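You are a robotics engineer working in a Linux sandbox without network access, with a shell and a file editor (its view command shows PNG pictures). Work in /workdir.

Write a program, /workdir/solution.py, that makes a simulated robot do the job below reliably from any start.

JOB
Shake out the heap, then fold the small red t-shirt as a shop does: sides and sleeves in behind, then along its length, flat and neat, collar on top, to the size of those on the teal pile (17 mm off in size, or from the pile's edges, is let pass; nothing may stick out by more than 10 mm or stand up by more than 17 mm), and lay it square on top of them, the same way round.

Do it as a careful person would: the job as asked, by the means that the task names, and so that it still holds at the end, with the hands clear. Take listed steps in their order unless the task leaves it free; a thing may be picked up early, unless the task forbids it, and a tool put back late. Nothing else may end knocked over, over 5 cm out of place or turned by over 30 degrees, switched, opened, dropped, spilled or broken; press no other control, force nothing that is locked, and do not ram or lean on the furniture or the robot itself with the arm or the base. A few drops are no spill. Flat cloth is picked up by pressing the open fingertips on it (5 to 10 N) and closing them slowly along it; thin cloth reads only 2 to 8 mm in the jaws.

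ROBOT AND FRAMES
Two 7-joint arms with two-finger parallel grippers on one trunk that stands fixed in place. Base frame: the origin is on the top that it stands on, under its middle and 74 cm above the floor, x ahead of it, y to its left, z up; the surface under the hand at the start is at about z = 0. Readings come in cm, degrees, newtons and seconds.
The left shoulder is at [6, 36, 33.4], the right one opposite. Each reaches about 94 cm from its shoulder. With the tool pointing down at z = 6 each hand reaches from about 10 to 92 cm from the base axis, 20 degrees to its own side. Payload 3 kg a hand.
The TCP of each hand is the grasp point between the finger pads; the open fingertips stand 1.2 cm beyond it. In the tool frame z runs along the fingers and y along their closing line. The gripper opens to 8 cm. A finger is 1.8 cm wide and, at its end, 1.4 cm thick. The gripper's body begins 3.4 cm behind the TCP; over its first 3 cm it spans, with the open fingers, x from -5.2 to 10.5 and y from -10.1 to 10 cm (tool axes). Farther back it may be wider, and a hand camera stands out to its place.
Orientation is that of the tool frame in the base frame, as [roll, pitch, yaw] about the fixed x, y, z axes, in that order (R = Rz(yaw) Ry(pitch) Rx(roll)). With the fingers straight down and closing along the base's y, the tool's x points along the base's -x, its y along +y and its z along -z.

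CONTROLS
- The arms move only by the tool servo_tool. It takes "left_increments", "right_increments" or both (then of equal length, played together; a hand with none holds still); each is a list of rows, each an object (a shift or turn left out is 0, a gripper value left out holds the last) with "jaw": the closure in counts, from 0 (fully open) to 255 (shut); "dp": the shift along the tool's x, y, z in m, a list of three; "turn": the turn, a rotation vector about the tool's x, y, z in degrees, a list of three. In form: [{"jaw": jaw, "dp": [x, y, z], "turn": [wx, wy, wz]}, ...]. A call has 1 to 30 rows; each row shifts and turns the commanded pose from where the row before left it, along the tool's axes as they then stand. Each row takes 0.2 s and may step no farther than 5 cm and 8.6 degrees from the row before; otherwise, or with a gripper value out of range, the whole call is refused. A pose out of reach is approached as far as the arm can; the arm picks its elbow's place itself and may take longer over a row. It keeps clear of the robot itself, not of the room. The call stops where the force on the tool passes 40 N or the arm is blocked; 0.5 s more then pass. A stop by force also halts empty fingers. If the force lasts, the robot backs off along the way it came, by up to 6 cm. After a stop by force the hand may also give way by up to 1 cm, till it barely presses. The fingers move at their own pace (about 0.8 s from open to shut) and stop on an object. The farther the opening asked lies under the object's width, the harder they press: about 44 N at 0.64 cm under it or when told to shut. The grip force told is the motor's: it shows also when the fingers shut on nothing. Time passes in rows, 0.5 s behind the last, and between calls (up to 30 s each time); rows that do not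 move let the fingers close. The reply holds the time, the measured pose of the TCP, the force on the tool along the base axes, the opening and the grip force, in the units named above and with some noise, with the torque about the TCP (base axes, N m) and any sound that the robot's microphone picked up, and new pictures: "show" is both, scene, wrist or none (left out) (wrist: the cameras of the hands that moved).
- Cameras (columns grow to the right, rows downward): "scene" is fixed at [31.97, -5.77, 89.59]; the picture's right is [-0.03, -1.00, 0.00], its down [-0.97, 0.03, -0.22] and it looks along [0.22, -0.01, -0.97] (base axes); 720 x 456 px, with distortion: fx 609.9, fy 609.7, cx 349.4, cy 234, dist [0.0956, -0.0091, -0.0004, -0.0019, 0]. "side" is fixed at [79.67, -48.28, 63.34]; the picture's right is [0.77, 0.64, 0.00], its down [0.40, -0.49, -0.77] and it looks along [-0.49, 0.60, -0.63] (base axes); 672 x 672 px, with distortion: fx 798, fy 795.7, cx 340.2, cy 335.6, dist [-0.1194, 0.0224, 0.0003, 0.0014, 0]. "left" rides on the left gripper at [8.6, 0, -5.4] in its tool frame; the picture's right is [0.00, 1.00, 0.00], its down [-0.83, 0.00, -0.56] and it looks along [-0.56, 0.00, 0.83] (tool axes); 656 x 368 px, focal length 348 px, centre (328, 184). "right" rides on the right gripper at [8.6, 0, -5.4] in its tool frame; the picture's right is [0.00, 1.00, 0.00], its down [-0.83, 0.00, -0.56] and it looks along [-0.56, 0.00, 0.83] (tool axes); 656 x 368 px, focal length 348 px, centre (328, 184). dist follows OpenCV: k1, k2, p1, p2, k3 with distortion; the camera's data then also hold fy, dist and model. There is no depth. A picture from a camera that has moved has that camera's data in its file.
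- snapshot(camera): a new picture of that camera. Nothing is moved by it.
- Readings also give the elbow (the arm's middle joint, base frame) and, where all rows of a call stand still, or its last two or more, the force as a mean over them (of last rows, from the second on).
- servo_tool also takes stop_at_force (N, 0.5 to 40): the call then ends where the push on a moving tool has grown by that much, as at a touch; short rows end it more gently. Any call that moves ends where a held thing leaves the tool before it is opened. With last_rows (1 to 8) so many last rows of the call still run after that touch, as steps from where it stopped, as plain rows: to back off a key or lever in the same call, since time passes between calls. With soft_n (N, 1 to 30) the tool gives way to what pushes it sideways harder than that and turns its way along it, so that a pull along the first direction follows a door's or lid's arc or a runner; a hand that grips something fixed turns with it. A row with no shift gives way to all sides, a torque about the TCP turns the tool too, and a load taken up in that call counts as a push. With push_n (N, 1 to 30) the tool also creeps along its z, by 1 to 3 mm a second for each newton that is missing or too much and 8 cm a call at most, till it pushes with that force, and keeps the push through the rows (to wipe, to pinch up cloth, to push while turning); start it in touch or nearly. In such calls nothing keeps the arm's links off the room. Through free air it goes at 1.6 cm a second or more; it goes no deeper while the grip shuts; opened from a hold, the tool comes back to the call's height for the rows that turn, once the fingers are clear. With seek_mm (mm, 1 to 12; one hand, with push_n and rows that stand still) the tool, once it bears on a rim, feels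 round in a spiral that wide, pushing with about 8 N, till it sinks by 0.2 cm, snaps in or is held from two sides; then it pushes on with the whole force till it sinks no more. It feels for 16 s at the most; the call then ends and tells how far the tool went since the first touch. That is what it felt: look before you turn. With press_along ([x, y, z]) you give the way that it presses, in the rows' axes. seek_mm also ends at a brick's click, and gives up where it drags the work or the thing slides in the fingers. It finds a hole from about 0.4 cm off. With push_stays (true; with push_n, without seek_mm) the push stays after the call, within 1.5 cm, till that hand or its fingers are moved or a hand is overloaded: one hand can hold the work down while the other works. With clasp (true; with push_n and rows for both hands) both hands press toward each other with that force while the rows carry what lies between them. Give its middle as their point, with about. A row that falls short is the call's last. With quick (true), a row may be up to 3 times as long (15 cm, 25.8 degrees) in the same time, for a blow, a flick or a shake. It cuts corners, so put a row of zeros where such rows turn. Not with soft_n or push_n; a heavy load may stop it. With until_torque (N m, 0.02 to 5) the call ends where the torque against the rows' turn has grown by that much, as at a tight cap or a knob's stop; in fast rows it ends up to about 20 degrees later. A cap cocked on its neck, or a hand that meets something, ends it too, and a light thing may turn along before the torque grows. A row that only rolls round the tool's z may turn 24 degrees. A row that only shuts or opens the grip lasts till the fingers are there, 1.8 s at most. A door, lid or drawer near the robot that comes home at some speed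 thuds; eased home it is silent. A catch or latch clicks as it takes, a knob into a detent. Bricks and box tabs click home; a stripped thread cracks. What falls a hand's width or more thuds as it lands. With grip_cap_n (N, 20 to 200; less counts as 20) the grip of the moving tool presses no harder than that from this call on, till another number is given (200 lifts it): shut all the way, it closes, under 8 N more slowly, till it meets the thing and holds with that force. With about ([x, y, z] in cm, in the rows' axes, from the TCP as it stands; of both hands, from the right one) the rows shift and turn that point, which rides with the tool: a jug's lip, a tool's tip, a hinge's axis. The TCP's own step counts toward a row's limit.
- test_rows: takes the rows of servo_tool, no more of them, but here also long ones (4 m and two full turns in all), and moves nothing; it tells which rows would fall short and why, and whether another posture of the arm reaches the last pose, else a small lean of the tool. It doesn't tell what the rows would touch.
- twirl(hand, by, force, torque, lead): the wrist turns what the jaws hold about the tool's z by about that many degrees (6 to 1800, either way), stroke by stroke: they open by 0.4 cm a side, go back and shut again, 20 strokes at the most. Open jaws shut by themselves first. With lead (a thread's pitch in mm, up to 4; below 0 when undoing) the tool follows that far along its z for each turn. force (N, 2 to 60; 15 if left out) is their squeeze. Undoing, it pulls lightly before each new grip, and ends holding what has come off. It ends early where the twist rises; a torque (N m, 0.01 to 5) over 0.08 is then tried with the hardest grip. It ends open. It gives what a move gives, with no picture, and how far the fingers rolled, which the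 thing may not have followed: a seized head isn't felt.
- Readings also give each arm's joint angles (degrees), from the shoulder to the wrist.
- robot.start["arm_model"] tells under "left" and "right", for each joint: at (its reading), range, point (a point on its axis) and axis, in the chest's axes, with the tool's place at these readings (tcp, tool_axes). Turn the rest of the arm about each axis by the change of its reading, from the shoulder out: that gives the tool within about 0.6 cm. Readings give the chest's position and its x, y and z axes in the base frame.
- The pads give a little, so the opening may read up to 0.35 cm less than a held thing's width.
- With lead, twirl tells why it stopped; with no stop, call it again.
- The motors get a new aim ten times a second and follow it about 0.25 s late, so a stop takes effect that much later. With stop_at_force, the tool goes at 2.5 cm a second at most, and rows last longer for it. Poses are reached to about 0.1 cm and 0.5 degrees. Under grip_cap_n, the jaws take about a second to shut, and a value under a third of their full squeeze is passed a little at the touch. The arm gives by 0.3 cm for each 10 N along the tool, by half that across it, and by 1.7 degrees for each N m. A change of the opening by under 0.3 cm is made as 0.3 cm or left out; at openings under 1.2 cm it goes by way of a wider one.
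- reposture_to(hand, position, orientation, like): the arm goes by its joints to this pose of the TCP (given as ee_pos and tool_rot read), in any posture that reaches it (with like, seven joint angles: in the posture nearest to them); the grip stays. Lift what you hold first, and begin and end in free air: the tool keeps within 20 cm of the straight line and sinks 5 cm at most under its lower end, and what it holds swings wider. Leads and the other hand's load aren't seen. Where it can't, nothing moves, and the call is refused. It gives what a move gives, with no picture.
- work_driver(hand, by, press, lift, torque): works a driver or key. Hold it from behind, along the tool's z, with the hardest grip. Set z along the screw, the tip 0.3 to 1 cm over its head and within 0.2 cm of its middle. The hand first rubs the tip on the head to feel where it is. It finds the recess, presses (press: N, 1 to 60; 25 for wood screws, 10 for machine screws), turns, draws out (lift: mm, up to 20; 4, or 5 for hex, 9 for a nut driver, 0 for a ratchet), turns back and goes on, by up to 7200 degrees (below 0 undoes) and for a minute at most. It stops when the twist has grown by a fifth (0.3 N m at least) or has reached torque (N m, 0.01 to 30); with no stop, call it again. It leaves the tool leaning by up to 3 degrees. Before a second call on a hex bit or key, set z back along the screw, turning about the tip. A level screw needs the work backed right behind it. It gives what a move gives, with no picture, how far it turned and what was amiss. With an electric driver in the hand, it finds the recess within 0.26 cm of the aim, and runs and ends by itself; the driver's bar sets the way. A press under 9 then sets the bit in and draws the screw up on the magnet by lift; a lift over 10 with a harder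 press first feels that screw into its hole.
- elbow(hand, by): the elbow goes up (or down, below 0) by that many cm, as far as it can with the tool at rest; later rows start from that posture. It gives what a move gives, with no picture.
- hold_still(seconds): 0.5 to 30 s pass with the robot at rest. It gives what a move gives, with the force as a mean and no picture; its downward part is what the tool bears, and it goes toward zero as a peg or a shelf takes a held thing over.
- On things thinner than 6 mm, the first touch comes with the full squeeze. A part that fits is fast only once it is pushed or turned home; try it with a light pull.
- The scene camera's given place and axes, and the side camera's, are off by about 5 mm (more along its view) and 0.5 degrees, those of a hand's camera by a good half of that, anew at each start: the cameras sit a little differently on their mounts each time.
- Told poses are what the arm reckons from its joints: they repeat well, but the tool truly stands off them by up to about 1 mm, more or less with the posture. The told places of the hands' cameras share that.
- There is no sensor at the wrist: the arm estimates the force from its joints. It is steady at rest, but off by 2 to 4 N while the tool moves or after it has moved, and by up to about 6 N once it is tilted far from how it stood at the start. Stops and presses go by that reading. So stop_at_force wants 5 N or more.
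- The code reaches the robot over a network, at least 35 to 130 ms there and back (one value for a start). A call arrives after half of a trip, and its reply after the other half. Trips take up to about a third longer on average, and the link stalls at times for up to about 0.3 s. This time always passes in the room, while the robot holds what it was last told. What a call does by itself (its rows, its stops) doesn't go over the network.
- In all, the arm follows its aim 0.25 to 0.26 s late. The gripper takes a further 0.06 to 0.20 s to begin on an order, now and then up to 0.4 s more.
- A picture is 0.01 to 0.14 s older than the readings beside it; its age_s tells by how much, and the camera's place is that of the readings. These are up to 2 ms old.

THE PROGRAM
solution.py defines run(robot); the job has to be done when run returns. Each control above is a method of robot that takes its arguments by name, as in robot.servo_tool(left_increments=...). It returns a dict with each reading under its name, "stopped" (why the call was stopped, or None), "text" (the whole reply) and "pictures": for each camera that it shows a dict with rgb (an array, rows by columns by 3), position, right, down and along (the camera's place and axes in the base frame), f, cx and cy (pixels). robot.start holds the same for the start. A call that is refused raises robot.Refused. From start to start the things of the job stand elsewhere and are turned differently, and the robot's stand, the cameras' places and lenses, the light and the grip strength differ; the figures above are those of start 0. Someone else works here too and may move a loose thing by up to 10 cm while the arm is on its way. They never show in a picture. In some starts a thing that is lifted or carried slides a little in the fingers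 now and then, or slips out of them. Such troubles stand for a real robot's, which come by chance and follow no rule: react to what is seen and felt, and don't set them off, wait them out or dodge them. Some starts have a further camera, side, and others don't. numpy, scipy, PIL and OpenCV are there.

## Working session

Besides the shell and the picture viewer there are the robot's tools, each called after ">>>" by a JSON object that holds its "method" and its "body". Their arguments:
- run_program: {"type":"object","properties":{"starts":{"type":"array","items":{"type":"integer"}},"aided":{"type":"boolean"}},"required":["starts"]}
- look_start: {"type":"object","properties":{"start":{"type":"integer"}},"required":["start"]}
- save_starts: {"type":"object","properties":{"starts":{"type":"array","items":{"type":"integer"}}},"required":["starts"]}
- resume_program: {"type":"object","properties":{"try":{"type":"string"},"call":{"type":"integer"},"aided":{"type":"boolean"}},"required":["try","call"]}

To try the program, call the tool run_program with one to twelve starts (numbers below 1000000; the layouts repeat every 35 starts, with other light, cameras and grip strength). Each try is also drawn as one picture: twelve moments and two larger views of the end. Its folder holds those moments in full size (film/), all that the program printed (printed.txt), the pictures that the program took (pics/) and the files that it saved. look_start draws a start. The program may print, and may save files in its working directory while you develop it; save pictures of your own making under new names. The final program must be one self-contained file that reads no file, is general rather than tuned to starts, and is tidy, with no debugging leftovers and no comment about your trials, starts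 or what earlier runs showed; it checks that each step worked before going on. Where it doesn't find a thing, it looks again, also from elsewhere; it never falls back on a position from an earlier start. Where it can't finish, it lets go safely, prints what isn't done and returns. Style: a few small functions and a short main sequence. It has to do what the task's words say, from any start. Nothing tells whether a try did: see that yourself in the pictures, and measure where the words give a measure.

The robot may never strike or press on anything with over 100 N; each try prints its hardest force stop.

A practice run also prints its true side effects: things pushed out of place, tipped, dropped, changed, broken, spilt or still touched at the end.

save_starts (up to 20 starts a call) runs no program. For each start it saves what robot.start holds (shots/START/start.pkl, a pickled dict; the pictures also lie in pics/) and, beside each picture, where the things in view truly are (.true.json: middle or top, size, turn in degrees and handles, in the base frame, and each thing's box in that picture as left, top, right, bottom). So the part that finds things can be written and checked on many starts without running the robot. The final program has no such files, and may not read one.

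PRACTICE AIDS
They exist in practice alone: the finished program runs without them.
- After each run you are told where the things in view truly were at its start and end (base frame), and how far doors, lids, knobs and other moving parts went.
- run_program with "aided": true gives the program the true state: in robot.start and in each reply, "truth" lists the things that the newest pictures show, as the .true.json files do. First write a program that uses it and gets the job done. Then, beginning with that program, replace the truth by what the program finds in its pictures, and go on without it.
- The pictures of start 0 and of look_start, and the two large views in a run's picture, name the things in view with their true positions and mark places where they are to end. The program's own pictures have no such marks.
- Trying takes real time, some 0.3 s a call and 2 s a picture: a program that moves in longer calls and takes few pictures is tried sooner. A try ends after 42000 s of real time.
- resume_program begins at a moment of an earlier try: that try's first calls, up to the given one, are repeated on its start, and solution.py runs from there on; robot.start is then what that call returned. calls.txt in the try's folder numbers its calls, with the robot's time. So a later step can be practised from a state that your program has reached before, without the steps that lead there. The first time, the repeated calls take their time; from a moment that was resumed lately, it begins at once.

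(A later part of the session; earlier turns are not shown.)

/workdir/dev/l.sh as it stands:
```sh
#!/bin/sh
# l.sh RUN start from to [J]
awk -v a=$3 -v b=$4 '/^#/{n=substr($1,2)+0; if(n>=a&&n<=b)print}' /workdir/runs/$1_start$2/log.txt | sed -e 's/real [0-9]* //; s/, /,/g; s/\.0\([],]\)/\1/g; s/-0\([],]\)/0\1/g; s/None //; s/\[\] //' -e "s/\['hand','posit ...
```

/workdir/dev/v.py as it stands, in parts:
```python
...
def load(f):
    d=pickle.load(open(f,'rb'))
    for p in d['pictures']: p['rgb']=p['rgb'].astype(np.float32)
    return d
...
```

```bash
cd /workdir && python - <<'E'
import pickle
s=pickle.load(open('shots/0/start.pkl','rb'))
for h in ('left','right'): print([j['range'] for j in s['arm_model'][h]['joints']] if 'joints' in s['arm_model'][h] else s['arm_model'][h].keys())
E
f() { sh dev/l.sh $1 $2 $3 $4 J | sed -E 's/ F\[[^]]*\]//g; s/ clk [0-9.]*//; s/ g[0-9.]+//g' | cut -c1-250; }; f 028 82 134 146; echo; f 028 84 60 65; echo; f 028 100 112 115; grep NOTE runs/028_start100/log.txt runs/028_start101/log.txt runs/028_start72/log.txt | cut -c15-18,27-130; grep -h "NOTE \(flat\|surv\|hem\)" runs/028_start{70,75,94,82,86}/log.txt | cut -c6-100
```

```text
dict_keys(['at', 'range', 'point', 'axis', 'slides', 'tcp', 'tool_axes'])
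dict_keys(['at', 'range', 'point', 'axis', 'slides', 'tcp', 'tool_axes'])
#135 l [48.8,-7.8,49.9,-174.2,8,0.8] r [34,-32.7,15.9,141.8,-20.4,16.3] repos J [48,7,0,85,-6,84,-126] [-12,-17,11,162,22,58,-159] E [14,27,64] [5,-34,66]
#138 l [38.2,63,32,-45,0,0] r [34,-32.7,15.9,141.7,-20.3,16.3] repos J [-38,-22,-2,142,-1,60,-84] [-12,-17,11,162,22,58,-159] E [2,34,66] [5,-34,66]
#140 l [38.2,63,32,-45.1,0,0] r [48,-36,32,45.1,-0.2,0.2] repos J [-38,-22,-2,142,-1,60,-84] [0,-22,0,142,0,60,-45] E [2,34,66] [2,-36,66]
#141 l [16.4,-18.8,16,-38.3,0,0.3] r [48,-36,32,45.1,-0.2,0.2] repos J [85,15,-6,125,2,41,40] [0,-22,0,142,0,60,-45] E [8,20,62] [2,-36,66]
#143 l [16.3,-18.8,16,-38.3,0,0.3] r [41.9,-22,44,90.2,0,-0.1] repos J [85,15,-5,125,2,41,40] [22,-32,0,132,0,80,-69] E [8,20,62] [-3,-40,65]
#144 l [38.1,63,32,-44.9,0,0] r [42,-22,44,89.9,-0.1,0] repos J [-38,-22,-2,142,-1,60,-84] [21,-31,0,132,0,80,-69] E [2,34,66] [-3,-39,65]
#145 l [38.1,63,32,-44.9,0,0] r [33.9,-32.7,15.8,141.6,-20.2,16] repos J [-38,-22,-2,142,-1,60,-84] [-12,-17,11,162,21,58,-159] E [2,34,66] [5,-34,66]

#60 l [20.3,7.5,0.3,-23.9,0.2,-0.1] r [45,-3.4,0.3,156.1,-0.2,0.3] 9 servo J [77,19,0,161,59,0,-6] [31,31,7,133,-11,17,-108] E [10,18,61] [25,-23,56]
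#61 l [20.3,7.4,1.1,-23.8,0.2,0] r [44.9,-3.5,1,156.1,0.1,0] 1 servo J [82,17,-5,162,56,2,-2] [31,29,7,133,-11,18,-108] E [9,19,61] [25,-23,57]
#62 l [16.4,-1.5,40,-23.9,-9.5,3.8] r [41.1,-12.6,40,156.1,-0.1,0.2] 9 servo J [103,-30,-27,132,-5,80,57] [22,-25,10,132,4,73,-126] E [12,44,64] [0,-37,66]
#63 l [52.1,-5.6,47,-120.2,0.2,0.5] r [38.5,-28.8,47.1,60.1,-31.3,6.4] 22 servo J [164,-36,-95,79,-37,96,-57] [2,-19,3,115,10,114,-54] E [27,33,58] [3,-36,66]
#64 l [52.1,-5.6,47,-120.2,0.1,0.4] r [38.5,-28.8,47,60.1,-31.3,6.4] ['hand','by'] 0 elbow J [164,-36,-95,79,-37,96,-57] [2,-19,3,115,10,114,-54] E [27,33,58] [3,-36,66]
#65 l [52.7,-4.4,47,-120.2,-0.1,0] r [37.9,-29.9,47,59.6,-31.1,6.8] ['stop_at_force'] 3 servo J [161,-36,-94,80,-36,96,-58] [1,-20,2,116,10,115,-55] E [27,34,58] [3,-36,66]

#112 l [33.9,9.3,16,-129.6,0.3,0] r [42,-20,47,0,-44.9,-0.1] repos J [45,-11,-2,158,-1,32,-85] [22,0,-6,97,14,126,20] E [8,34,66] [14,-34,65]
#113 l [33.9,9.3,16,-129.4,0.2,0.1] r [12.7,-16.4,15.9,50.3,-23.1,-27.5] repos J [45,-11,-2,158,-1,32,-85] [36,-22,31,164,18,72,-1] E [8,34,66] [-1,-36,65]
#114 l [31.7,6.7,0.9,-129.9,-0.4,0] r [14.8,-13.7,0.9,50.1,-16.6,-20.2] 4 servo J [49,20,0,155,3,6,-84] [32,15,28,164,-5,29,16] E [18,22,60] [17,-25,62]
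#115 l [31.8,6.7,0.3,-129.9,-0.2,-0.2] r [14.6,-13.9,0.6,50,-16.4,-20.2] ['push_n'] 7 servo J [49,21,0,155,3,4,-84] [33,16,27,164,-6,28,17] E [18,22,60] [17,-24,62]
100/NOTE PARAMS (0.7, -0.3) 0
100/NOTE survey 29 [3.01 24.76] top 10.1
100/NOTE survey 54 [1.04 30.33] top 3.4
100/NOTE hem 54 [[-4.61 3.89] 1 0 None [[22.5 -2.5] -40]] top 
100/NOTE flat 72 [0.74 [21 19.75]] top 2.5
100/NOTE neck 76 0.49 top 2.5
100/NOTE flat 90 [0.74 [21.55 23.95]] top 2.4
100/NOTE flat 99 [0.62 [21.3 24.3]] top 2.4
100/NOTE survey 111 [0.6 30.33] top 2.4
100/NOTE hem 111 [[1.93 -4.12] 0 1 1 [[62.5 -27.5] -180]] top 
101/NOTE PARAMS (0.7, 0.3) 0
101/NOTE survey 29 [2.91 23.9] top 10.1
101/NOTE survey 55 [1.12 30.38] top 2.8
101/NOTE hem 55 [[1.95 2.6] 1 0 None [[42.5 -22.5] 100]] top 
101/NOTE flat 74 [0.54 [17.45 21.35]] top 2.6
101/NOTE neck 78 0.66 top 2.6
101/NOTE flat 93 [0.74 [18.7 25.8]] top 1.9
101/NOTE flat 103 [0.9 [18.75 25.7]] top 1.9
101/NOTE survey 115 [0.85 29.58] top 1.9
101/NOTE hem 115 [[2.4 2.32] 0 1 1 [[52.5 0] -140]] top 
101/NOTE survey 140 [0.56 30.35] top 4.1
101/NOTE hem 140 [[-0.63 4] 1 0 None [[42.5 -22.5] 100]] top 
101/NOTE flat 159 [0.3 [20 19.1]] top 2.5
101/NOTE neck 163 0.58 top 2.5
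101/NOTE flat 178 [0.34 [20.85 21.35]] top 2.3
101/NOTE flat 193 [0.46 [21.2 21.45]] top 2.6
101/NOTE survey 205 [0.37 30.13] top 2.6
101/NOTE hem 205 [[0.18 1.38] 1 0 1 [[45 15] -110]] top 
72/lOTE PARAMS (0.7, -0.3) 1
72/lOTE survey 29 [2.99 24.66] top 10.1
72/lOTE survey 55 [1.31 28.43] top 3.2
72/lOTE hem 55 [[1.6 1.31] 1 0 None [[15 -2.5] -20]] top 
72/lOTE flat 73 [1.34 [22.65 18.75]] top 3.1
72/lOTE survey 85 [0.53 28.89] top 3.1
72/lOTE hem 85 [[1.5 -8.77] 0 1 None [[50 7.5] -120]] top 
72/lOTE flat 104 [2.54 [16.7 18.4]] top 3.9
72/lOTE survey 116 [0.76 28.29] top 3.9
72/lOTE hem 116 [[0.97 0.9] 1 0 None [[15 -2.5] -20]] top 
72/lOTE flat 134 [0.9 [18.9 19.25]] top 2.3
72/lOTE neck 139 0.84 top 2.3
72/lOTE flat 153 [0.7 [19.6 20.85]] top 3.0
72/lOTE flat 167 [0.7 [19.55 24]] top 2.7
72/lOTE survey 179 [0.52 30.11] top 2.7
72/lOTE hem 179 [[1.03 -9.35] 0 1 1 [[52.5 -7.5] -150]] top 
survey 29 [2.95 24.39] top 10.1
survey 54 [0.74 30.27] top 2.0
hem 54 [[-3.36 3.91] 1 0 None [[20 0] -30]] top 
flat 72 [0.74 [21.1 20.6]] top 2.7
flat 91 [0.77 [23.9 21.8]] top 2.8
flat 100 [0.74 [23.9 25]] top 2.1
survey 29 [2.73 23.12] top 10.1
survey 54 [0.82 30.46] top 2.5
hem 54 [[-3.76 3.55] 1 0 None [[25 0] -40]] top 
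flat 72 [0.49 [22.5 19.65]] top 2.5
flat 86 [0.49 [22.3 25.05]] top 2.5
survey 29 [3.01 23.72] top 10.1
survey 54 [1.03 31.57] top 3.8
hem 54 [[-1.8 2.27] 1 0 None [[25 0] -40]] top 
flat 72 [0.86 [24.05 21.7]] top 2.7
flat 86 [1.06 [23.95 25.45]] top 2.7
survey 29 [2.82 24.34] top 10.1
survey 54 [0.94 29.75] top 2.9
hem 54 [[-6.23 2.16] 1 0 None [[25 -25] 50]] top 
flat 72 [0.46 [19.4 21.1]] top 2.9
flat 91 [0.42 [24.1 24.5]] top 2.4
survey 29 [3.13 23.93] top 10.1
survey 54 [0.99 30.33] top 2.3
hem 54 [[-4.39 3.9] 1 0 None [[30 -22.5] 10]] top 
flat 72 [0.6 [24.15 21.95]] top 2.4
flat 85 [0.46 [24.1 24.45]] top 2.0
```

```bash
cd /workdir && python dev/v.py 028 101 72 100 tags=survey,flat S=4.4 n=6
```

```text
(no output)
```

View /workdir/viz/a.jpg

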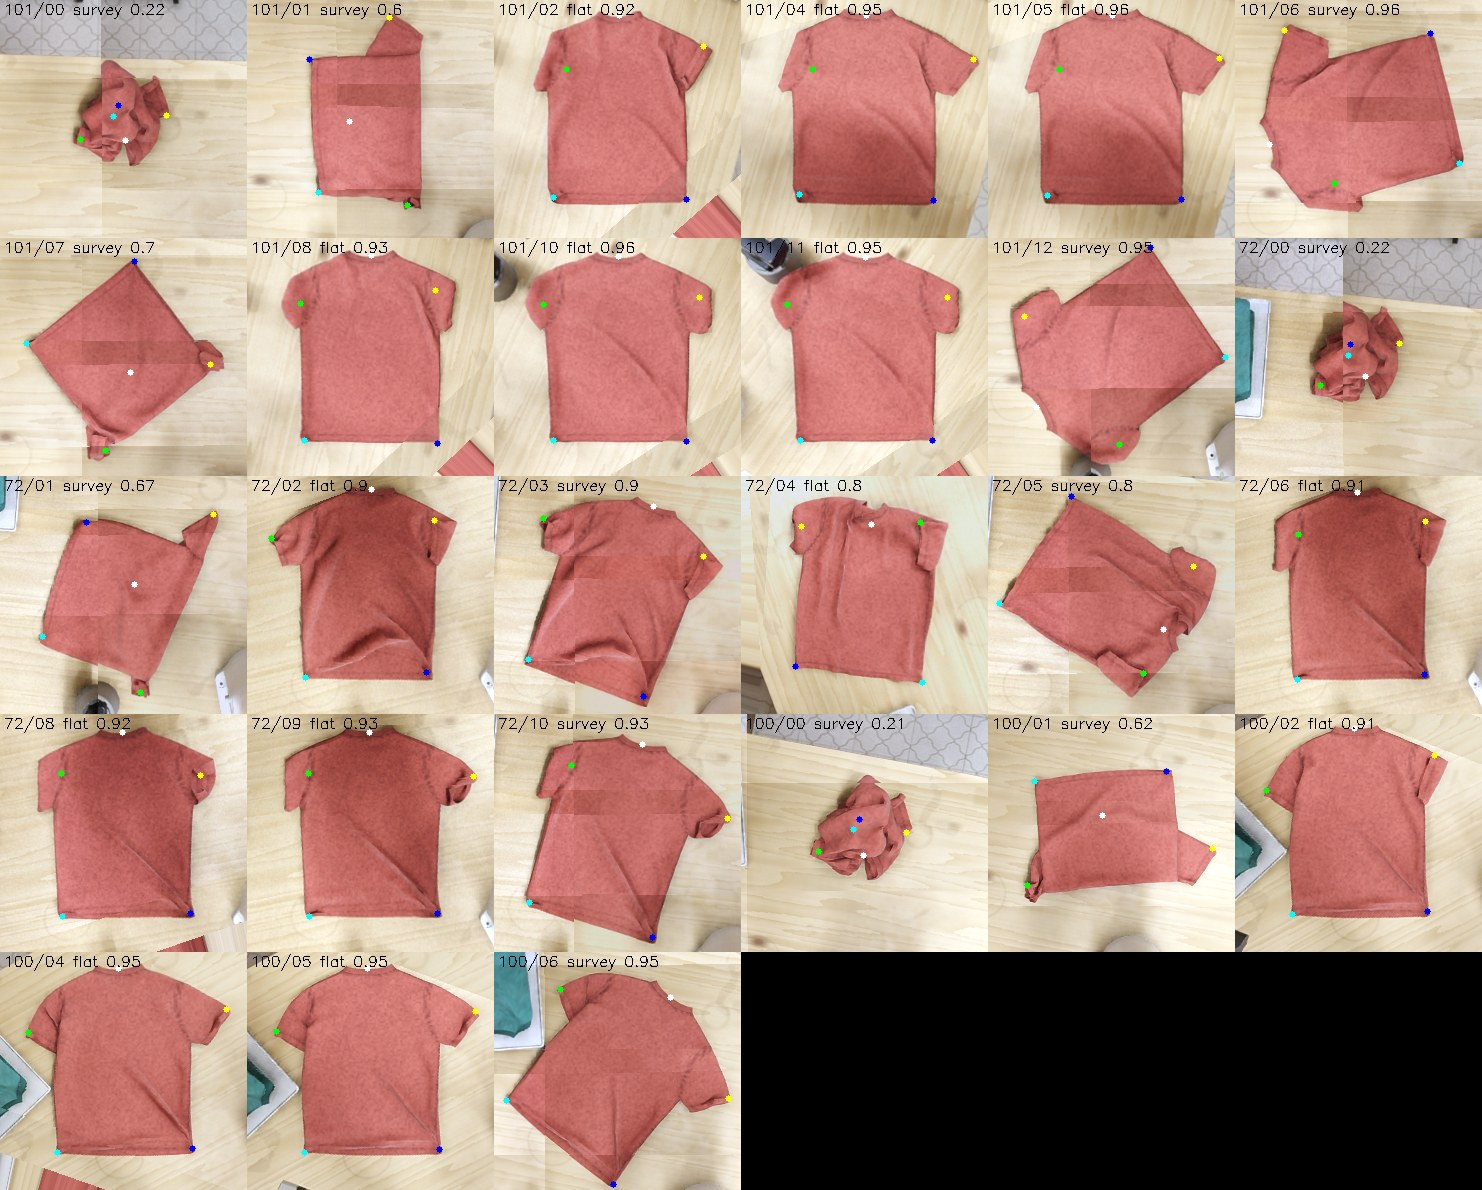

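```bash
cd /workdir && wc -l src/*.py dev/*.py | tail -60 && cat src/a_head.py src/b_maps.py src/c_arms.py
```

```text
    69 src/a_head.py
   118 src/b_maps.py
   278 src/c_arms.py
   218 src/d_seeing.py
   135 src/e_plans.py
   116 src/f_hands.py
   160 src/g_steps.py
    39 dev/base0.py
    84 dev/base1.py
    12 dev/collect.py
    55 dev/devlog.py
    43 dev/e13.py
    24 dev/e15.py
    45 dev/e16.py
    17 dev/e18.py
    30 dev/e19.py
    15 dev/e20.py
    57 dev/e21.py
    28 dev/e22.py
    24 dev/e23.py
    45 dev/e25.py
    31 dev/e27.py
    25 dev/e28.py
    19 dev/exp.py
    17 dev/exp_reach.py
    48 dev/fake.py
    30 dev/fk.py
    17 dev/geo.py
    25 dev/h.py
    21 dev/hooks.py
    17 dev/looks.py
    15 dev/sheet0.py
    22 dev/sheet1.py
     1 dev/starts.py
    18 dev/t1.py
    22 dev/t10.py
    26 dev/t11.py
    31 dev/t12.py
    10 dev/t13.py
    11 dev/t14.py
    11 dev/t15.py
    21 dev/t16.py
    14 dev/t17.py
     4 dev/t18.py
    23 dev/t19.py
    23 dev/t2.py
    15 dev/t20.py
     9 dev/t3.py
    13 dev/t4.py
    40 dev/t5.py
    19 dev/t6.py
    14 dev/t7.py
    11 dev/t8.py
     6 dev/t9.py
    35 dev/v.py
     6 dev/w.py
  2282 total
"""Shake out a red t-shirt, fold it as a shop does and lay it on the teal pile.

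Lengths are in cm and angles in degrees, in the robot's base frame. The shirt's own
coordinates are u (across, from the middle) and v (from the hem toward the collar).
"""
from collections import namedtuple
from contextlib import suppress
from functools import reduce

import cv2
import numpy as np
from scipy.optimize import minimize
from scipy.spatial.transform import Rotation

LEFT, RIGHT = BOTH = (0, 1)
NAMES = ("left", "right")
SIDES = np.array([1, -1])


class Trouble(Exception):
    """A step did not come out as it should."""


def require(condition, complaint):
    if not condition:
        raise Trouble(complaint)


# ---------------------------------------------------------------- plane geometry

def norm(v):
    return np.linalg.norm(v, axis=-1)


def unit(v):
    v = np.asarray(v, float)
    return v / np.maximum(norm(v), 1e-9)[..., None]


def heading(v):
    return np.degrees(np.arctan2(v[..., 1], v[..., 0]))


def direction(angle):
    return np.stack([np.cos(np.radians(angle)), np.sin(np.radians(angle))], -1)


def wrap(angle, middle=0, period=360):
    return (angle - middle + period / 2) % period - period / 2 + middle


class Frame(namedtuple("Frame", "origin angle")):
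    """Coordinates on the table: v runs along `angle` and u to the left of it."""

    def at(self, uv):
        uv = np.asarray(uv, float)
        return self.origin + uv[..., :1] * direction(self.angle + 90) + uv[..., 1:] * direction(self.angle)

    def local(self, xy):
        return (xy - self.origin) @ direction(np.array([self.angle + 90, self.angle])).T


def trace(corners, step=1.0):
    """Evenly spaced points along a polyline."""
    corners = np.asarray(corners, float)
    run = np.r_[0, np.cumsum(norm(np.diff(corners, axis=0)))]
    at = np.linspace(0, run[-1], max(int(round(run[-1] / step)), 1) + 1)
    return np.stack([np.interp(at, run, column) for column in corners.T], -1)


# ---------------------------------------------------------------- pictures as maps of the table

CELL = 0.2
MAP_ORIGIN = np.array([-6.0, -76.0])
MAP_XY = (MAP_ORIGIN + CELL * np.stack(np.mgrid[:530, :760], -1)).astype(np.float32)
FINGER_ROW = 272  # below this row a hand camera sees its own fingers


def sample(picture, xy, z):
    """Colours that a hand camera saw at the points xy of height z, and whether it saw them."""
    ray = np.concatenate([xy, np.full(xy.shape[:-1] + (1,), z)], -1) - picture["position"]
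    depth = np.maximum(ray @ picture["along"], 1e-3)
    column = picture["f"] * (ray @ picture["right"]) / depth + picture["cx"]
    row = picture["f"] * (ray @ picture["down"]) / depth + picture["cy"]
    seen = (column > 1) & (column < picture["rgb"].shape[1] - 2) & (row > 1) & (row < FINGER_ROW)
    colours = cv2.remap(picture["rgb"].astype(np.float32), column.astype(np.float32), row.astype(np.float32),
                        cv2.INTER_LINEAR, borderMode=cv2.BORDER_REPLICATE)
    return colours + 1e-3, seen


def lookup(layer, xy):
    """A map's values at the points xy."""
    index = np.clip(np.rint((xy - MAP_ORIGIN) / CELL).astype(int), 0, np.array(layer.shape) - 1)
    return layer[index[..., 0], index[..., 1]]


def opened(mask, size):
    disc = cv2.getStructuringElement(cv2.MORPH_ELLIPSE, (int(size / CELL) | 1,) * 2)
    return cv2.morphologyEx(mask.astype(np.uint8), cv2.MORPH_OPEN, disc) > 0


def depth_in(mask):
    """Distance from a mask's edge: positive inside, negative outside."""
    inside, outside = (cv2.distanceTransform(np.pad(m, 1, constant_values=rim).astype(np.uint8), cv2.DIST_L2, 5)
                       for m, rim in ((mask, False), (~mask, True)))
    return CELL * np.where(mask, inside[1:-1, 1:-1] - 0.5, 0.5 - outside[1:-1, 1:-1])


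def largest(mask, convex=False):
    """The largest patch of a mask, with its holes filled."""
    contours, _ = cv2.findContours(mask.astype(np.uint8), cv2.RETR_EXTERNAL, cv2.CHAIN_APPROX_NONE)
    patch = np.zeros(mask.shape, np.uint8)
    if contours:
        contour = max(contours, key=cv2.contourArea)
        cv2.fillPoly(patch, [cv2.convexHull(contour) if convex else contour], 1)
    return patch > 0


def tints(colours):
    """Log ratios red to green and green to blue, which shadows hardly change."""
    return np.log(colours[..., 0] / colours[..., 1]), np.log(colours[..., 1] / colours[..., 2])


def balanced(picture, table):
    """The picture with its colours scaled so that the table's wood, which is bright and yellow, is neutral."""
    colours, seen = sample(picture, MAP_XY[::3, ::3], 0)
    wood = colours[seen & table[::3, ::3]]
    require(len(wood) > 50, "the table is not in view")
    wood = wood[wood[:, 1] >= 0.7 * np.percentile(wood[:, 1], 93)]
    wood = wood[tints(wood)[1] >= np.percentile(tints(wood)[1], 45)]
    return dict(picture, rgb=(picture["rgb"] + np.float32(4)) / np.median(wood, axis=0))


def is_red(colours):
    redness, yellowness = tints(colours)
    return redness - 0.5 * yellowness > 0.24


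def is_teal(colours):
    return tints(colours)[0] < -0.42


def agreed(pictures, test, z, xy=MAP_XY):
    """Where the test holds at height z in every picture that shows the place."""
    passed, shown = np.ones(xy.shape[:2], bool), np.zeros(xy.shape[:2], bool)
    for picture in pictures:
        colours, seen = sample(picture, xy, z)
        passed &= test(colours) | ~seen
        shown |= seen
    return passed & shown


def best_span(places, weights):
    """The interval of places, to the nearest half cm, whose weights have the greatest sum."""
    sums = np.r_[0, np.cumsum(np.bincount(np.rint(2 * (places - places.min())).astype(int), weights))]
    end = np.argmax(sums - np.minimum.accumulate(sums))
    return places.min() - 0.25 + np.array([np.argmin(sums[:end + 1]), end]) / 2


def best_rectangle(votes):
    """Mask of the rectangle that gathers the most votes."""
    xy, weights = MAP_XY[::4, ::4].reshape(-1, 2), votes[::4, ::4].ravel()
    found = []
    for angle in np.arange(0.5, 90):
        frame = Frame(np.zeros(2), angle)
        uv, spans = frame.local(xy), np.zeros((2, 2))
        within = weights > -np.inf
        for axis in (0, 1) * 3:
            spans[axis] = best_span(uv[:, axis], np.where(within, weights, 0) + 0.5 * (not spans.any()))
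            within = (uv[:, axis] > spans[axis, 0]) & (uv[:, axis] < spans[axis, 1])
        found.append((weights[((uv > spans[:, 0]) & (uv < spans[:, 1])).all(1)].sum(), frame, spans))
    _, frame, spans = max(found, key=lambda entry: entry[0])
    uv = frame.local(MAP_XY)
    return ((uv > spans[:, 0]) & (uv < spans[:, 1])).all(-1)


def find_table(pictures):
    """The table's top: the rectangle that is most like the wood right in front of the robot."""
    votes, shown = np.zeros(MAP_XY.shape[:2]), np.zeros(MAP_XY.shape[:2])
    for picture in pictures:
        colours, seen = sample(balanced(picture, norm(MAP_XY - (34, 0)) < 33), MAP_XY, 0)
        red, green, blue = np.moveaxis(cv2.blur(colours, (5, 5)), -1, 0)
        woodiness = 1.35 * np.minimum(1.06 * red, green) - blue
        vote = np.clip(8 * (woodiness / np.percentile(woodiness[seen], 96) - 0.66), -1, 1)
        votes += seen * np.where((red > 1.4 * green) | (green > 1.4 * red), -0.1, vote)
        shown += seen
    return best_rectangle(np.where(shown > 0, votes / np.maximum(shown, 1), -0.05))


# ---------------------------------------------------------------- the arms: reach and clearance
# A pose is [x, y, z, yaw, tilt x, tilt y] of the fingertips. Untilted, the fingers point down, close across
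# the yaw and have their camera behind them; the tilt is the way and the angle by which they point aside.
# A station holds the poses of the left and the right hand, a path is an array of stations, and further
# leading axes hold alternative paths.

TIP = 1.2
CAMERA_PLACE = np.array([8.6, 0, -5.4 - TIP])
SHOULDERS = np.array([[6.0, 36.0, 33.4], [6.0, -36.0, 33.4]])
UPPER_ARM, FOREARM, WRIST_OFFSET, HAND_LENGTH = 32.7, 39.3, 8.8, 21.9
# The balls that stand for an arm. Three places and a radius each: for the upper arm along it, out of the elbow's
# crook and sideways; for the forearm likewise from the wrist back; for the hand in the tool's axes.
UPPER_BALLS = np.array([[0, 0, 6, 7], [0, 0, -6, 7], [15, 4, 0, 7.5], [32.7, 0, 5.5, 6.5], [32.7, 0, -5.5, 6.5]])
FORE_BALLS = np.array([[30, 6.3, 0, 6.5], [21, 4.5, 1.5, 7], [13, 2.8, 7.5, 3.7], [7, 1.5, 9, 3.3], [0, 0, 8, 5], [0, 0, 1, 5]])
HAND_BALLS = np.array([[0, 0, -25.4, 5], [0, 0, -20.5, 4.8], [0, 0, -14.5, 4.8], [0, 6.8, -8.5, 3.8], [0, -6.8, -8.5, 3.8],
                       [8, 0, -7, 3.2], [0, 0, -7.5, 4.5]])
BALL_RADII = np.concatenate([UPPER_BALLS, FORE_BALLS, HAND_BALLS])[:, 3]
UNDERSIDE = np.array([[x, y, -4.6] for x, y in ((-5.2, 0), (10.5, 0), (-3, 10), (3, 10), (-3, -10), (3, -10),
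                                                (0, 5), (0, -5), (9, 3), (9, -3), (5, 0))])
COLUMNS = np.array([[6.0, 36.0, 7.5], [6.0, -36.0, 7.5], [0.0, 0.0, 3.0]])  # x, y, radius
TILTS = np.vstack([(0, 0)] + [size * direction(np.arange(0, 360, 360 / count))
                              for size, count in ((10, 6), (20, 8), (32, 10), (45, 10))])  # along and across the yaw
COMFORT = 2.0  # a margin beyond this is worth nothing more

HOME = np.array([[42.0, 22, 44, -90, 0, 0], [42, -22, 44, 90, 0, 0]])


def poses(xy, z, yaw, tilt=np.zeros(2)):
    return np.stack(np.broadcast_arrays(xy[..., 0], xy[..., 1], z, yaw, tilt[..., 0], tilt[..., 1]), -1).astype(float)


def tool_axes(pose):
    """The tool's x, y and z axes as the rows of a matrix."""
    angle, way = np.radians(norm(pose[..., 4:]))[..., None], unit(pose[..., 4:])
    rows = []
    for level in (-direction(pose[..., 3]), direction(pose[..., 3] + 90)):
        part = (level * way).sum(-1, keepdims=True)
        rows.append(np.concatenate([level + part * (np.cos(angle) - 1) * way, part * np.sin(angle)], -1))
    return np.stack(rows + [np.concatenate([np.sin(angle) * way, -np.cos(angle)], -1)], -2)


def middle_yaw(hand, xy):
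    """The yaw at which the last joint stands in the middle of its range."""
    return heading(xy - SHOULDERS[hand, :2]) - 45 * SIDES[hand]


def square_to(axis, way):
    """The unit vector at right angles to an axis that is nearest to the given way."""
    return unit(way - (way * axis).sum(-1, keepdims=True) * axis)


def arm_at(hand, pose, room):
    """Middles of the balls that stand for an arm, and its margin of reach and of room for the hand."""
    shoulder, axes = SHOULDERS[hand], tool_axes(pose)
    along = axes[..., 2, :]
    top = pose[..., :3] - HAND_LENGTH * along
    offset = square_to(along, shoulder + (0, 0, 15) - top)
    wrist = top + WRIST_OFFSET * offset
    span, out = norm(wrist - shoulder), unit(wrist - shoulder)
    ahead = np.clip((span ** 2 + UPPER_ARM ** 2 - FOREARM ** 2) / (2 * span * UPPER_ARM), -1, 0.99)[..., None]
    upper = ahead * out + np.sqrt(1 - ahead ** 2) * square_to(out, np.array([0, 0, 1]))
    elbow = shoulder + UPPER_ARM * upper
    fore = unit(elbow - wrist)
    upper_axes = np.stack([upper, square_to(upper, -out), unit(np.cross(upper, out))], -2)
    fore_axes = np.stack([fore, square_to(fore, out), SIDES[hand] * np.cross(offset, along)], -2)
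    balls = np.concatenate([shoulder + UPPER_BALLS[:, :3] @ upper_axes, wrist[..., None, :] + FORE_BALLS[:, :3] @ fore_axes,
                            pose[..., None, :3] + HAND_BALLS[:, :3] @ axes], -2)

    twist = np.abs(pose[..., 3] - middle_yaw(hand, pose[..., :2]))
    bend = np.degrees(np.arccos(np.clip(-(fore * along).sum(-1), -1, 1)))
    columns = norm(balls[..., 9:, None, :2] - COLUMNS[:, :2]) - COLUMNS[:, 2] - BALL_RADII[9:, None]
    body = pose[..., None, :3] + UNDERSIDE @ axes
    over_pile = np.maximum(-lookup(room.pile_depth, body[..., :2]), 3 * (body[..., 2] - room.pile_top - 0.5))
    return balls, np.min([71 - span, span - 23, (155 - twist) / 5, (165 - bend) / 5, columns.min((-1, -2)),
                          elbow[..., 0] + 1, lookup(room.air_depth, balls[..., 10:, :2]).min(-1),
                          over_pile.min(-1), 4 * (body[..., 2].min(-1) - 0.8)], 0)


def gap_between(balls, others):
    squares = (balls ** 2).sum(-1)[..., None] + (others ** 2).sum(-1)[..., None, :] - 2 * balls @ others.swapaxes(-1, -2)
    return (np.sqrt(np.abs(squares)) - BALL_RADII - BALL_RADII[:, None]).min((-1, -2))


def margins(stations, room):
    """By how much each station is in reach and clear of the robot, the table and the pile."""
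    found = []
    for part in np.array_split(stations.reshape(-1, 2, 6), stations.size // 12000 + 1):
        (left, left_margin), (right, right_margin) = (arm_at(hand, part[:, hand], room) for hand in BOTH)
        found.append(np.min([left_margin, right_margin, gap_between(left, right)], 0))
    return np.concatenate(found).reshape(stations.shape[:-2])


def tilted(stations, room):
    """The stations with each hand at the tilt that gives the most room."""
    along, across = TILTS.T[:, :, None, None, None]
    across = np.where(stations[..., 2:3] < 4, 0, across)  # on the table both fingers have to touch
    options = np.repeat(stations[None], len(TILTS), 0)
    options[..., 4:] += along * direction(stations[..., 3]) + across * direction(stations[..., 3] + 90)
    arms = [arm_at(hand, options[..., hand, :], room) for hand in BOTH]
    costs, rows = 0.03 * np.moveaxis(norm((options - stations)[..., 4:]), -1, 0), np.arange(len(stations))
    picks = [(np.minimum(margin, COMFORT) - cost).argmax(0) for (_, margin), cost in zip(arms, costs)]
    for hand in BOTH * 2:
        balls, margin = arms[hand]
        gap = gap_between(balls, arms[1 - hand][0][picks[1 - hand], rows])
        picks[hand] = (1.5 * np.minimum(margin, COMFORT) + np.minimum(gap, COMFORT) - 2 * costs[hand]).argmax(0)
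    return np.stack([options[picks[hand], rows, hand] for hand in BOTH], -2)


def eased(paths, room):
    """The paths with the hands tilted where they are short of room, and each path's merit: its margin, less for tilts."""
    paths, found = paths.copy(), margins(paths, room)
    tight = np.argwhere((found < COMFORT) & (found.min(-1, keepdims=True) > -16))
    for first in range(0, len(tight), 60):
        index = tuple(tight[first:first + 60].T)
        paths[index] = tilted(paths[index], room)
        found[index] = margins(paths[index], room)
    return paths, np.minimum(found, 2 * COMFORT).min(-1) - 0.02 * norm(paths[..., 4:]).mean((-1, -2))


def best_of(paths, room, bonus=0):
    """The best of some alternative paths."""
    paths, merits = eased(np.asarray(paths), room)
    if merits.max() < -1.5:
        raise Trouble("the arms have no room for the next move")
    return paths[np.argmax(np.where(merits < min(merits.max(), 0), -np.inf, merits + bonus))]


def facing_hands(left, right, left_z, right_z, turn):
    """Stations with the hands facing each other; at no turn the left one is to the left of the right one."""
    return np.stack(np.broadcast_arrays(poses(left, left_z, turn - 90), poses(right, right_z, turn + 90)), -2)


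def parked(room):
    """The station with both hands well aside."""
    spots = [poses(SHOULDERS[hand, :2] + 42 * direction(SIDES[hand] * np.arange(40, -41, -10)), 32, -45 * SIDES[hand])
             for hand in BOTH]
    return np.stack([spots[hand][np.argmax(np.minimum(arm_at(hand, spots[hand], room)[1], COMFORT))] for hand in BOTH])


def one_hand(hand, pose, room):
    """Stations with the other hand parked."""
    return np.where(np.arange(2)[:, None] == hand, pose[..., None, :], parked(room))


def swing(start, end, count=7):
    """Stations between two others, the hands turning about their middle."""
    k = np.linspace(0, 1, count + 2)[1:-1]
    path = start + k[:, None, None] * (end - start)
    first, last = (station[LEFT, :2] - station[RIGHT, :2] for station in (start, end))
    angles = [wrap(heading(line), station[:, 3].mean() + 90) for line, station in ((first, start), (last, end))]
    half = np.interp(k, (0, 1), (norm(first), norm(last)))[:, None] / 2 * direction(np.interp(k, (0, 1), angles))
    path[..., :2] = path[..., :2].mean(1, keepdims=True) + SIDES[:, None] * half[:, None]
    return path


def moved(station, by=(0, 0), z=None):
    """The station shifted over the table, and set to another height."""
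    station = station + np.r_[by, 0, 0, 0, 0]
    if z is not None:
        station[..., 2] = z
    return station


# ---------------------------------------------------------------- the arms: moving

class Rig:
    """The robot with its latest readings."""

    def __init__(self, robot):
        self.robot, self.now = robot, robot.start

    def tool(self, hand):
        turn = Rotation.from_euler("xyz", self.now[NAMES[hand] + "_tool_rot"], degrees=True)
        return np.array(self.now[NAMES[hand] + "_ee_pos"]), turn

    def pose(self, hand):
        place, turn = self.tool(hand)
        _, closing, along = turn.as_matrix().T
        tip, tilt = place + TIP * along, unit(along[:2]) * np.degrees(np.arccos(np.clip(-along[2], -1, 1)))
        untilted = tool_axes(poses(tip, 0, 0, tilt)) @ closing
        return poses(tip, tip[2], wrap(heading(untilted * (-1, 1, 1)) - 90, middle_yaw(hand, tip[:2])), tilt)

    def station(self):
        return np.stack([self.pose(hand) for hand in BOTH])

    def holds(self, hands=BOTH):
        return all(self.now[NAMES[hand] + "_finger_gap"] > 0.08 for hand in hands)

    def check_hold(self):
        require(self.holds(), "the cloth slipped out of the fingers")

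    def rows(self, hand, path, jaws):
        place, turn = self.tool(hand)
        rows = []
        for index, pose in enumerate(path[:, hand]):
            axes = tool_axes(pose)
            next_place, next_turn = pose[:3] - TIP * axes[2], Rotation.from_matrix(axes.T)
            rows.append({"dp": (turn.inv().apply(next_place - place) / 100).tolist(),
                         "turn": (turn.inv() * next_turn).as_rotvec(degrees=True).tolist()})
            if index in jaws:
                rows[-1]["jaw"] = int(round(255 * (1 - jaws[index] / 8)))
            place, turn = next_place, next_turn
        return rows

    def play(self, path, hands=BOTH, jaws=(), **options):
        """One call with a row for each station; jaws maps row numbers to openings."""
        rows = {NAMES[hand] + "_increments": self.rows(hand, np.asarray(path), jaws) for hand in hands}
        self.now = self.robot.servo_tool(**rows, **options)

    def go(self, *legs, hands=BOTH, step=4.6, opening=None, **options):
        """Move through stations and paths, and check that the hands got there."""
        path = np.concatenate([np.reshape(leg, (-1, 2, 6)) for leg in (self.station(),) + legs])
        moves = np.diff(path, axis=0)[:, hands]
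        turning = (np.abs(moves[..., 3]) + 0.6 * norm(moves[..., 4:])) / 7 + norm(moves[..., 4:]) / 17
        ends = np.r_[0, np.cumsum(np.maximum((norm(moves[..., :3]) + 0.15 * turning) / step, turning).max(1) + 1e-3)]
        at = np.linspace(0, ends[-1], int(ends[-1]) + 2)[1:]
        rows = np.stack([np.interp(at, ends, column) for column in path.reshape(-1, 12).T], -1).reshape(-1, 2, 6)
        for first in range(0, len(rows), 30):
            part = rows[first:first + 30]
            self.play(part, hands, () if opening is None or first else {0: opening}, **options)
            if self.now["stopped"] and "stop_at_force" in options:
                return
            if self.now["stopped"] or norm((self.station() - part[-1])[hands, :3]).max() > 2:
                raise Trouble("a move was cut short: %s" % (self.now["stopped"] or "out of reach"))

    def reposture(self, hand, pose):
        """Take one hand to a pose by the joints, with the elbow up."""
        axes, bearing = tool_axes(pose), heading(pose[:2] - SHOULDERS[hand, :2])
        self.now = self.robot.reposture_to(
            hand=NAMES[hand], position=(pose[:3] - TIP * axes[2]).tolist(),
            orientation=Rotation.from_matrix(axes.T).as_euler("xyz", degrees=True).tolist(),
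            like=np.array([-SIDES[hand] * bearing, 0, 0, 125, 0, 55, SIDES[hand] * (pose[3] - bearing)]).tolist())
        if self.now["stopped"]:
            raise Trouble("a move was cut short: %s" % self.now["stopped"])

    def jump(self, goal, room):
        """Take the empty hands to a station in free air, one after the other."""
        here = self.station()
        if here[:, 2].min() < 15:
            raised = moved(here, 4 * unit(HOME[:, :2].mean(0) - here[:, :2].mean(0)), np.maximum(here[:, 2], 18))
            with suppress(Trouble):
                self.go(eased(raised[None], room)[0])
        halfway = margins(np.where(np.eye(2, dtype=bool)[..., None], goal, self.station()), room)
        first, aside = np.argmax(halfway), parked(room)
        plans = [[(hand, goal), (1 - hand, goal)] for hand in (first, 1 - first) if halfway[hand] > -3]
        plans += [[(1 - hand, aside), (hand, goal), (1 - hand, goal)] for hand in (first, 1 - first)]
        plans += [[(first, HOME), (1 - first, aside), (first, goal), (1 - first, goal)]]
        for plan in plans:
            with suppress(self.robot.Refused):
                for hand, station in plan:
                    if np.abs(self.pose(hand) - station[hand]).max() > 2:
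                        self.reposture(hand, station[hand])
                return
        raise Trouble("the arms find no way to the next place")

    def raise_elbows(self):
        for hand in BOTH:
            if norm(arm_at(hand, self.pose(hand), EMPTY_ROOM)[0][3:5].mean(0) - self.now[NAMES[hand] + "_elbow"]) > 9:
                with suppress(self.robot.Refused):
                    self.now = self.robot.elbow(hand=NAMES[hand], by=20)

    def travel(self, goal, room, height, *then, **options):
        """Go to a station by the clearest of several ways at the given height, and then on."""
        here, ways = self.station(), []
        start, end = (moved(station, z=np.maximum(station[:, 2], height)) for station in (here, goal))
        straight = start + np.linspace(0, 1, 9)[1:-1, None, None] * (end - start)
        for way in (straight, swing(start, end)):
            for detour in ((0, 0), HOME[:, :2].mean(0) - way[3, :, :2].mean(0), (10, 0)):
                ways.append(np.concatenate([[start], way + np.hanning(9)[1:-1, None, None] * np.r_[detour, 0, 0, 0, 0], [end]]))
        spread = [norm(way[:, LEFT, :2] - way[:, RIGHT, :2]) for way in ways]
        strain = np.array([np.abs(line - np.linspace(line[0], line[-1], len(line))).max() for line in spread])
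        self.go(best_of(ways, room, -0.3 * strain - np.tile((0, 0.8, 0.8), 2)), goal, *then, **options)

    def picture(self, hand):
        picture = self.robot.snapshot(camera=NAMES[hand])["pictures"][NAMES[hand]]
        return {key: np.asarray(picture[key]) for key in ("rgb", "position", "right", "down", "along", "f", "cx", "cy")}
```

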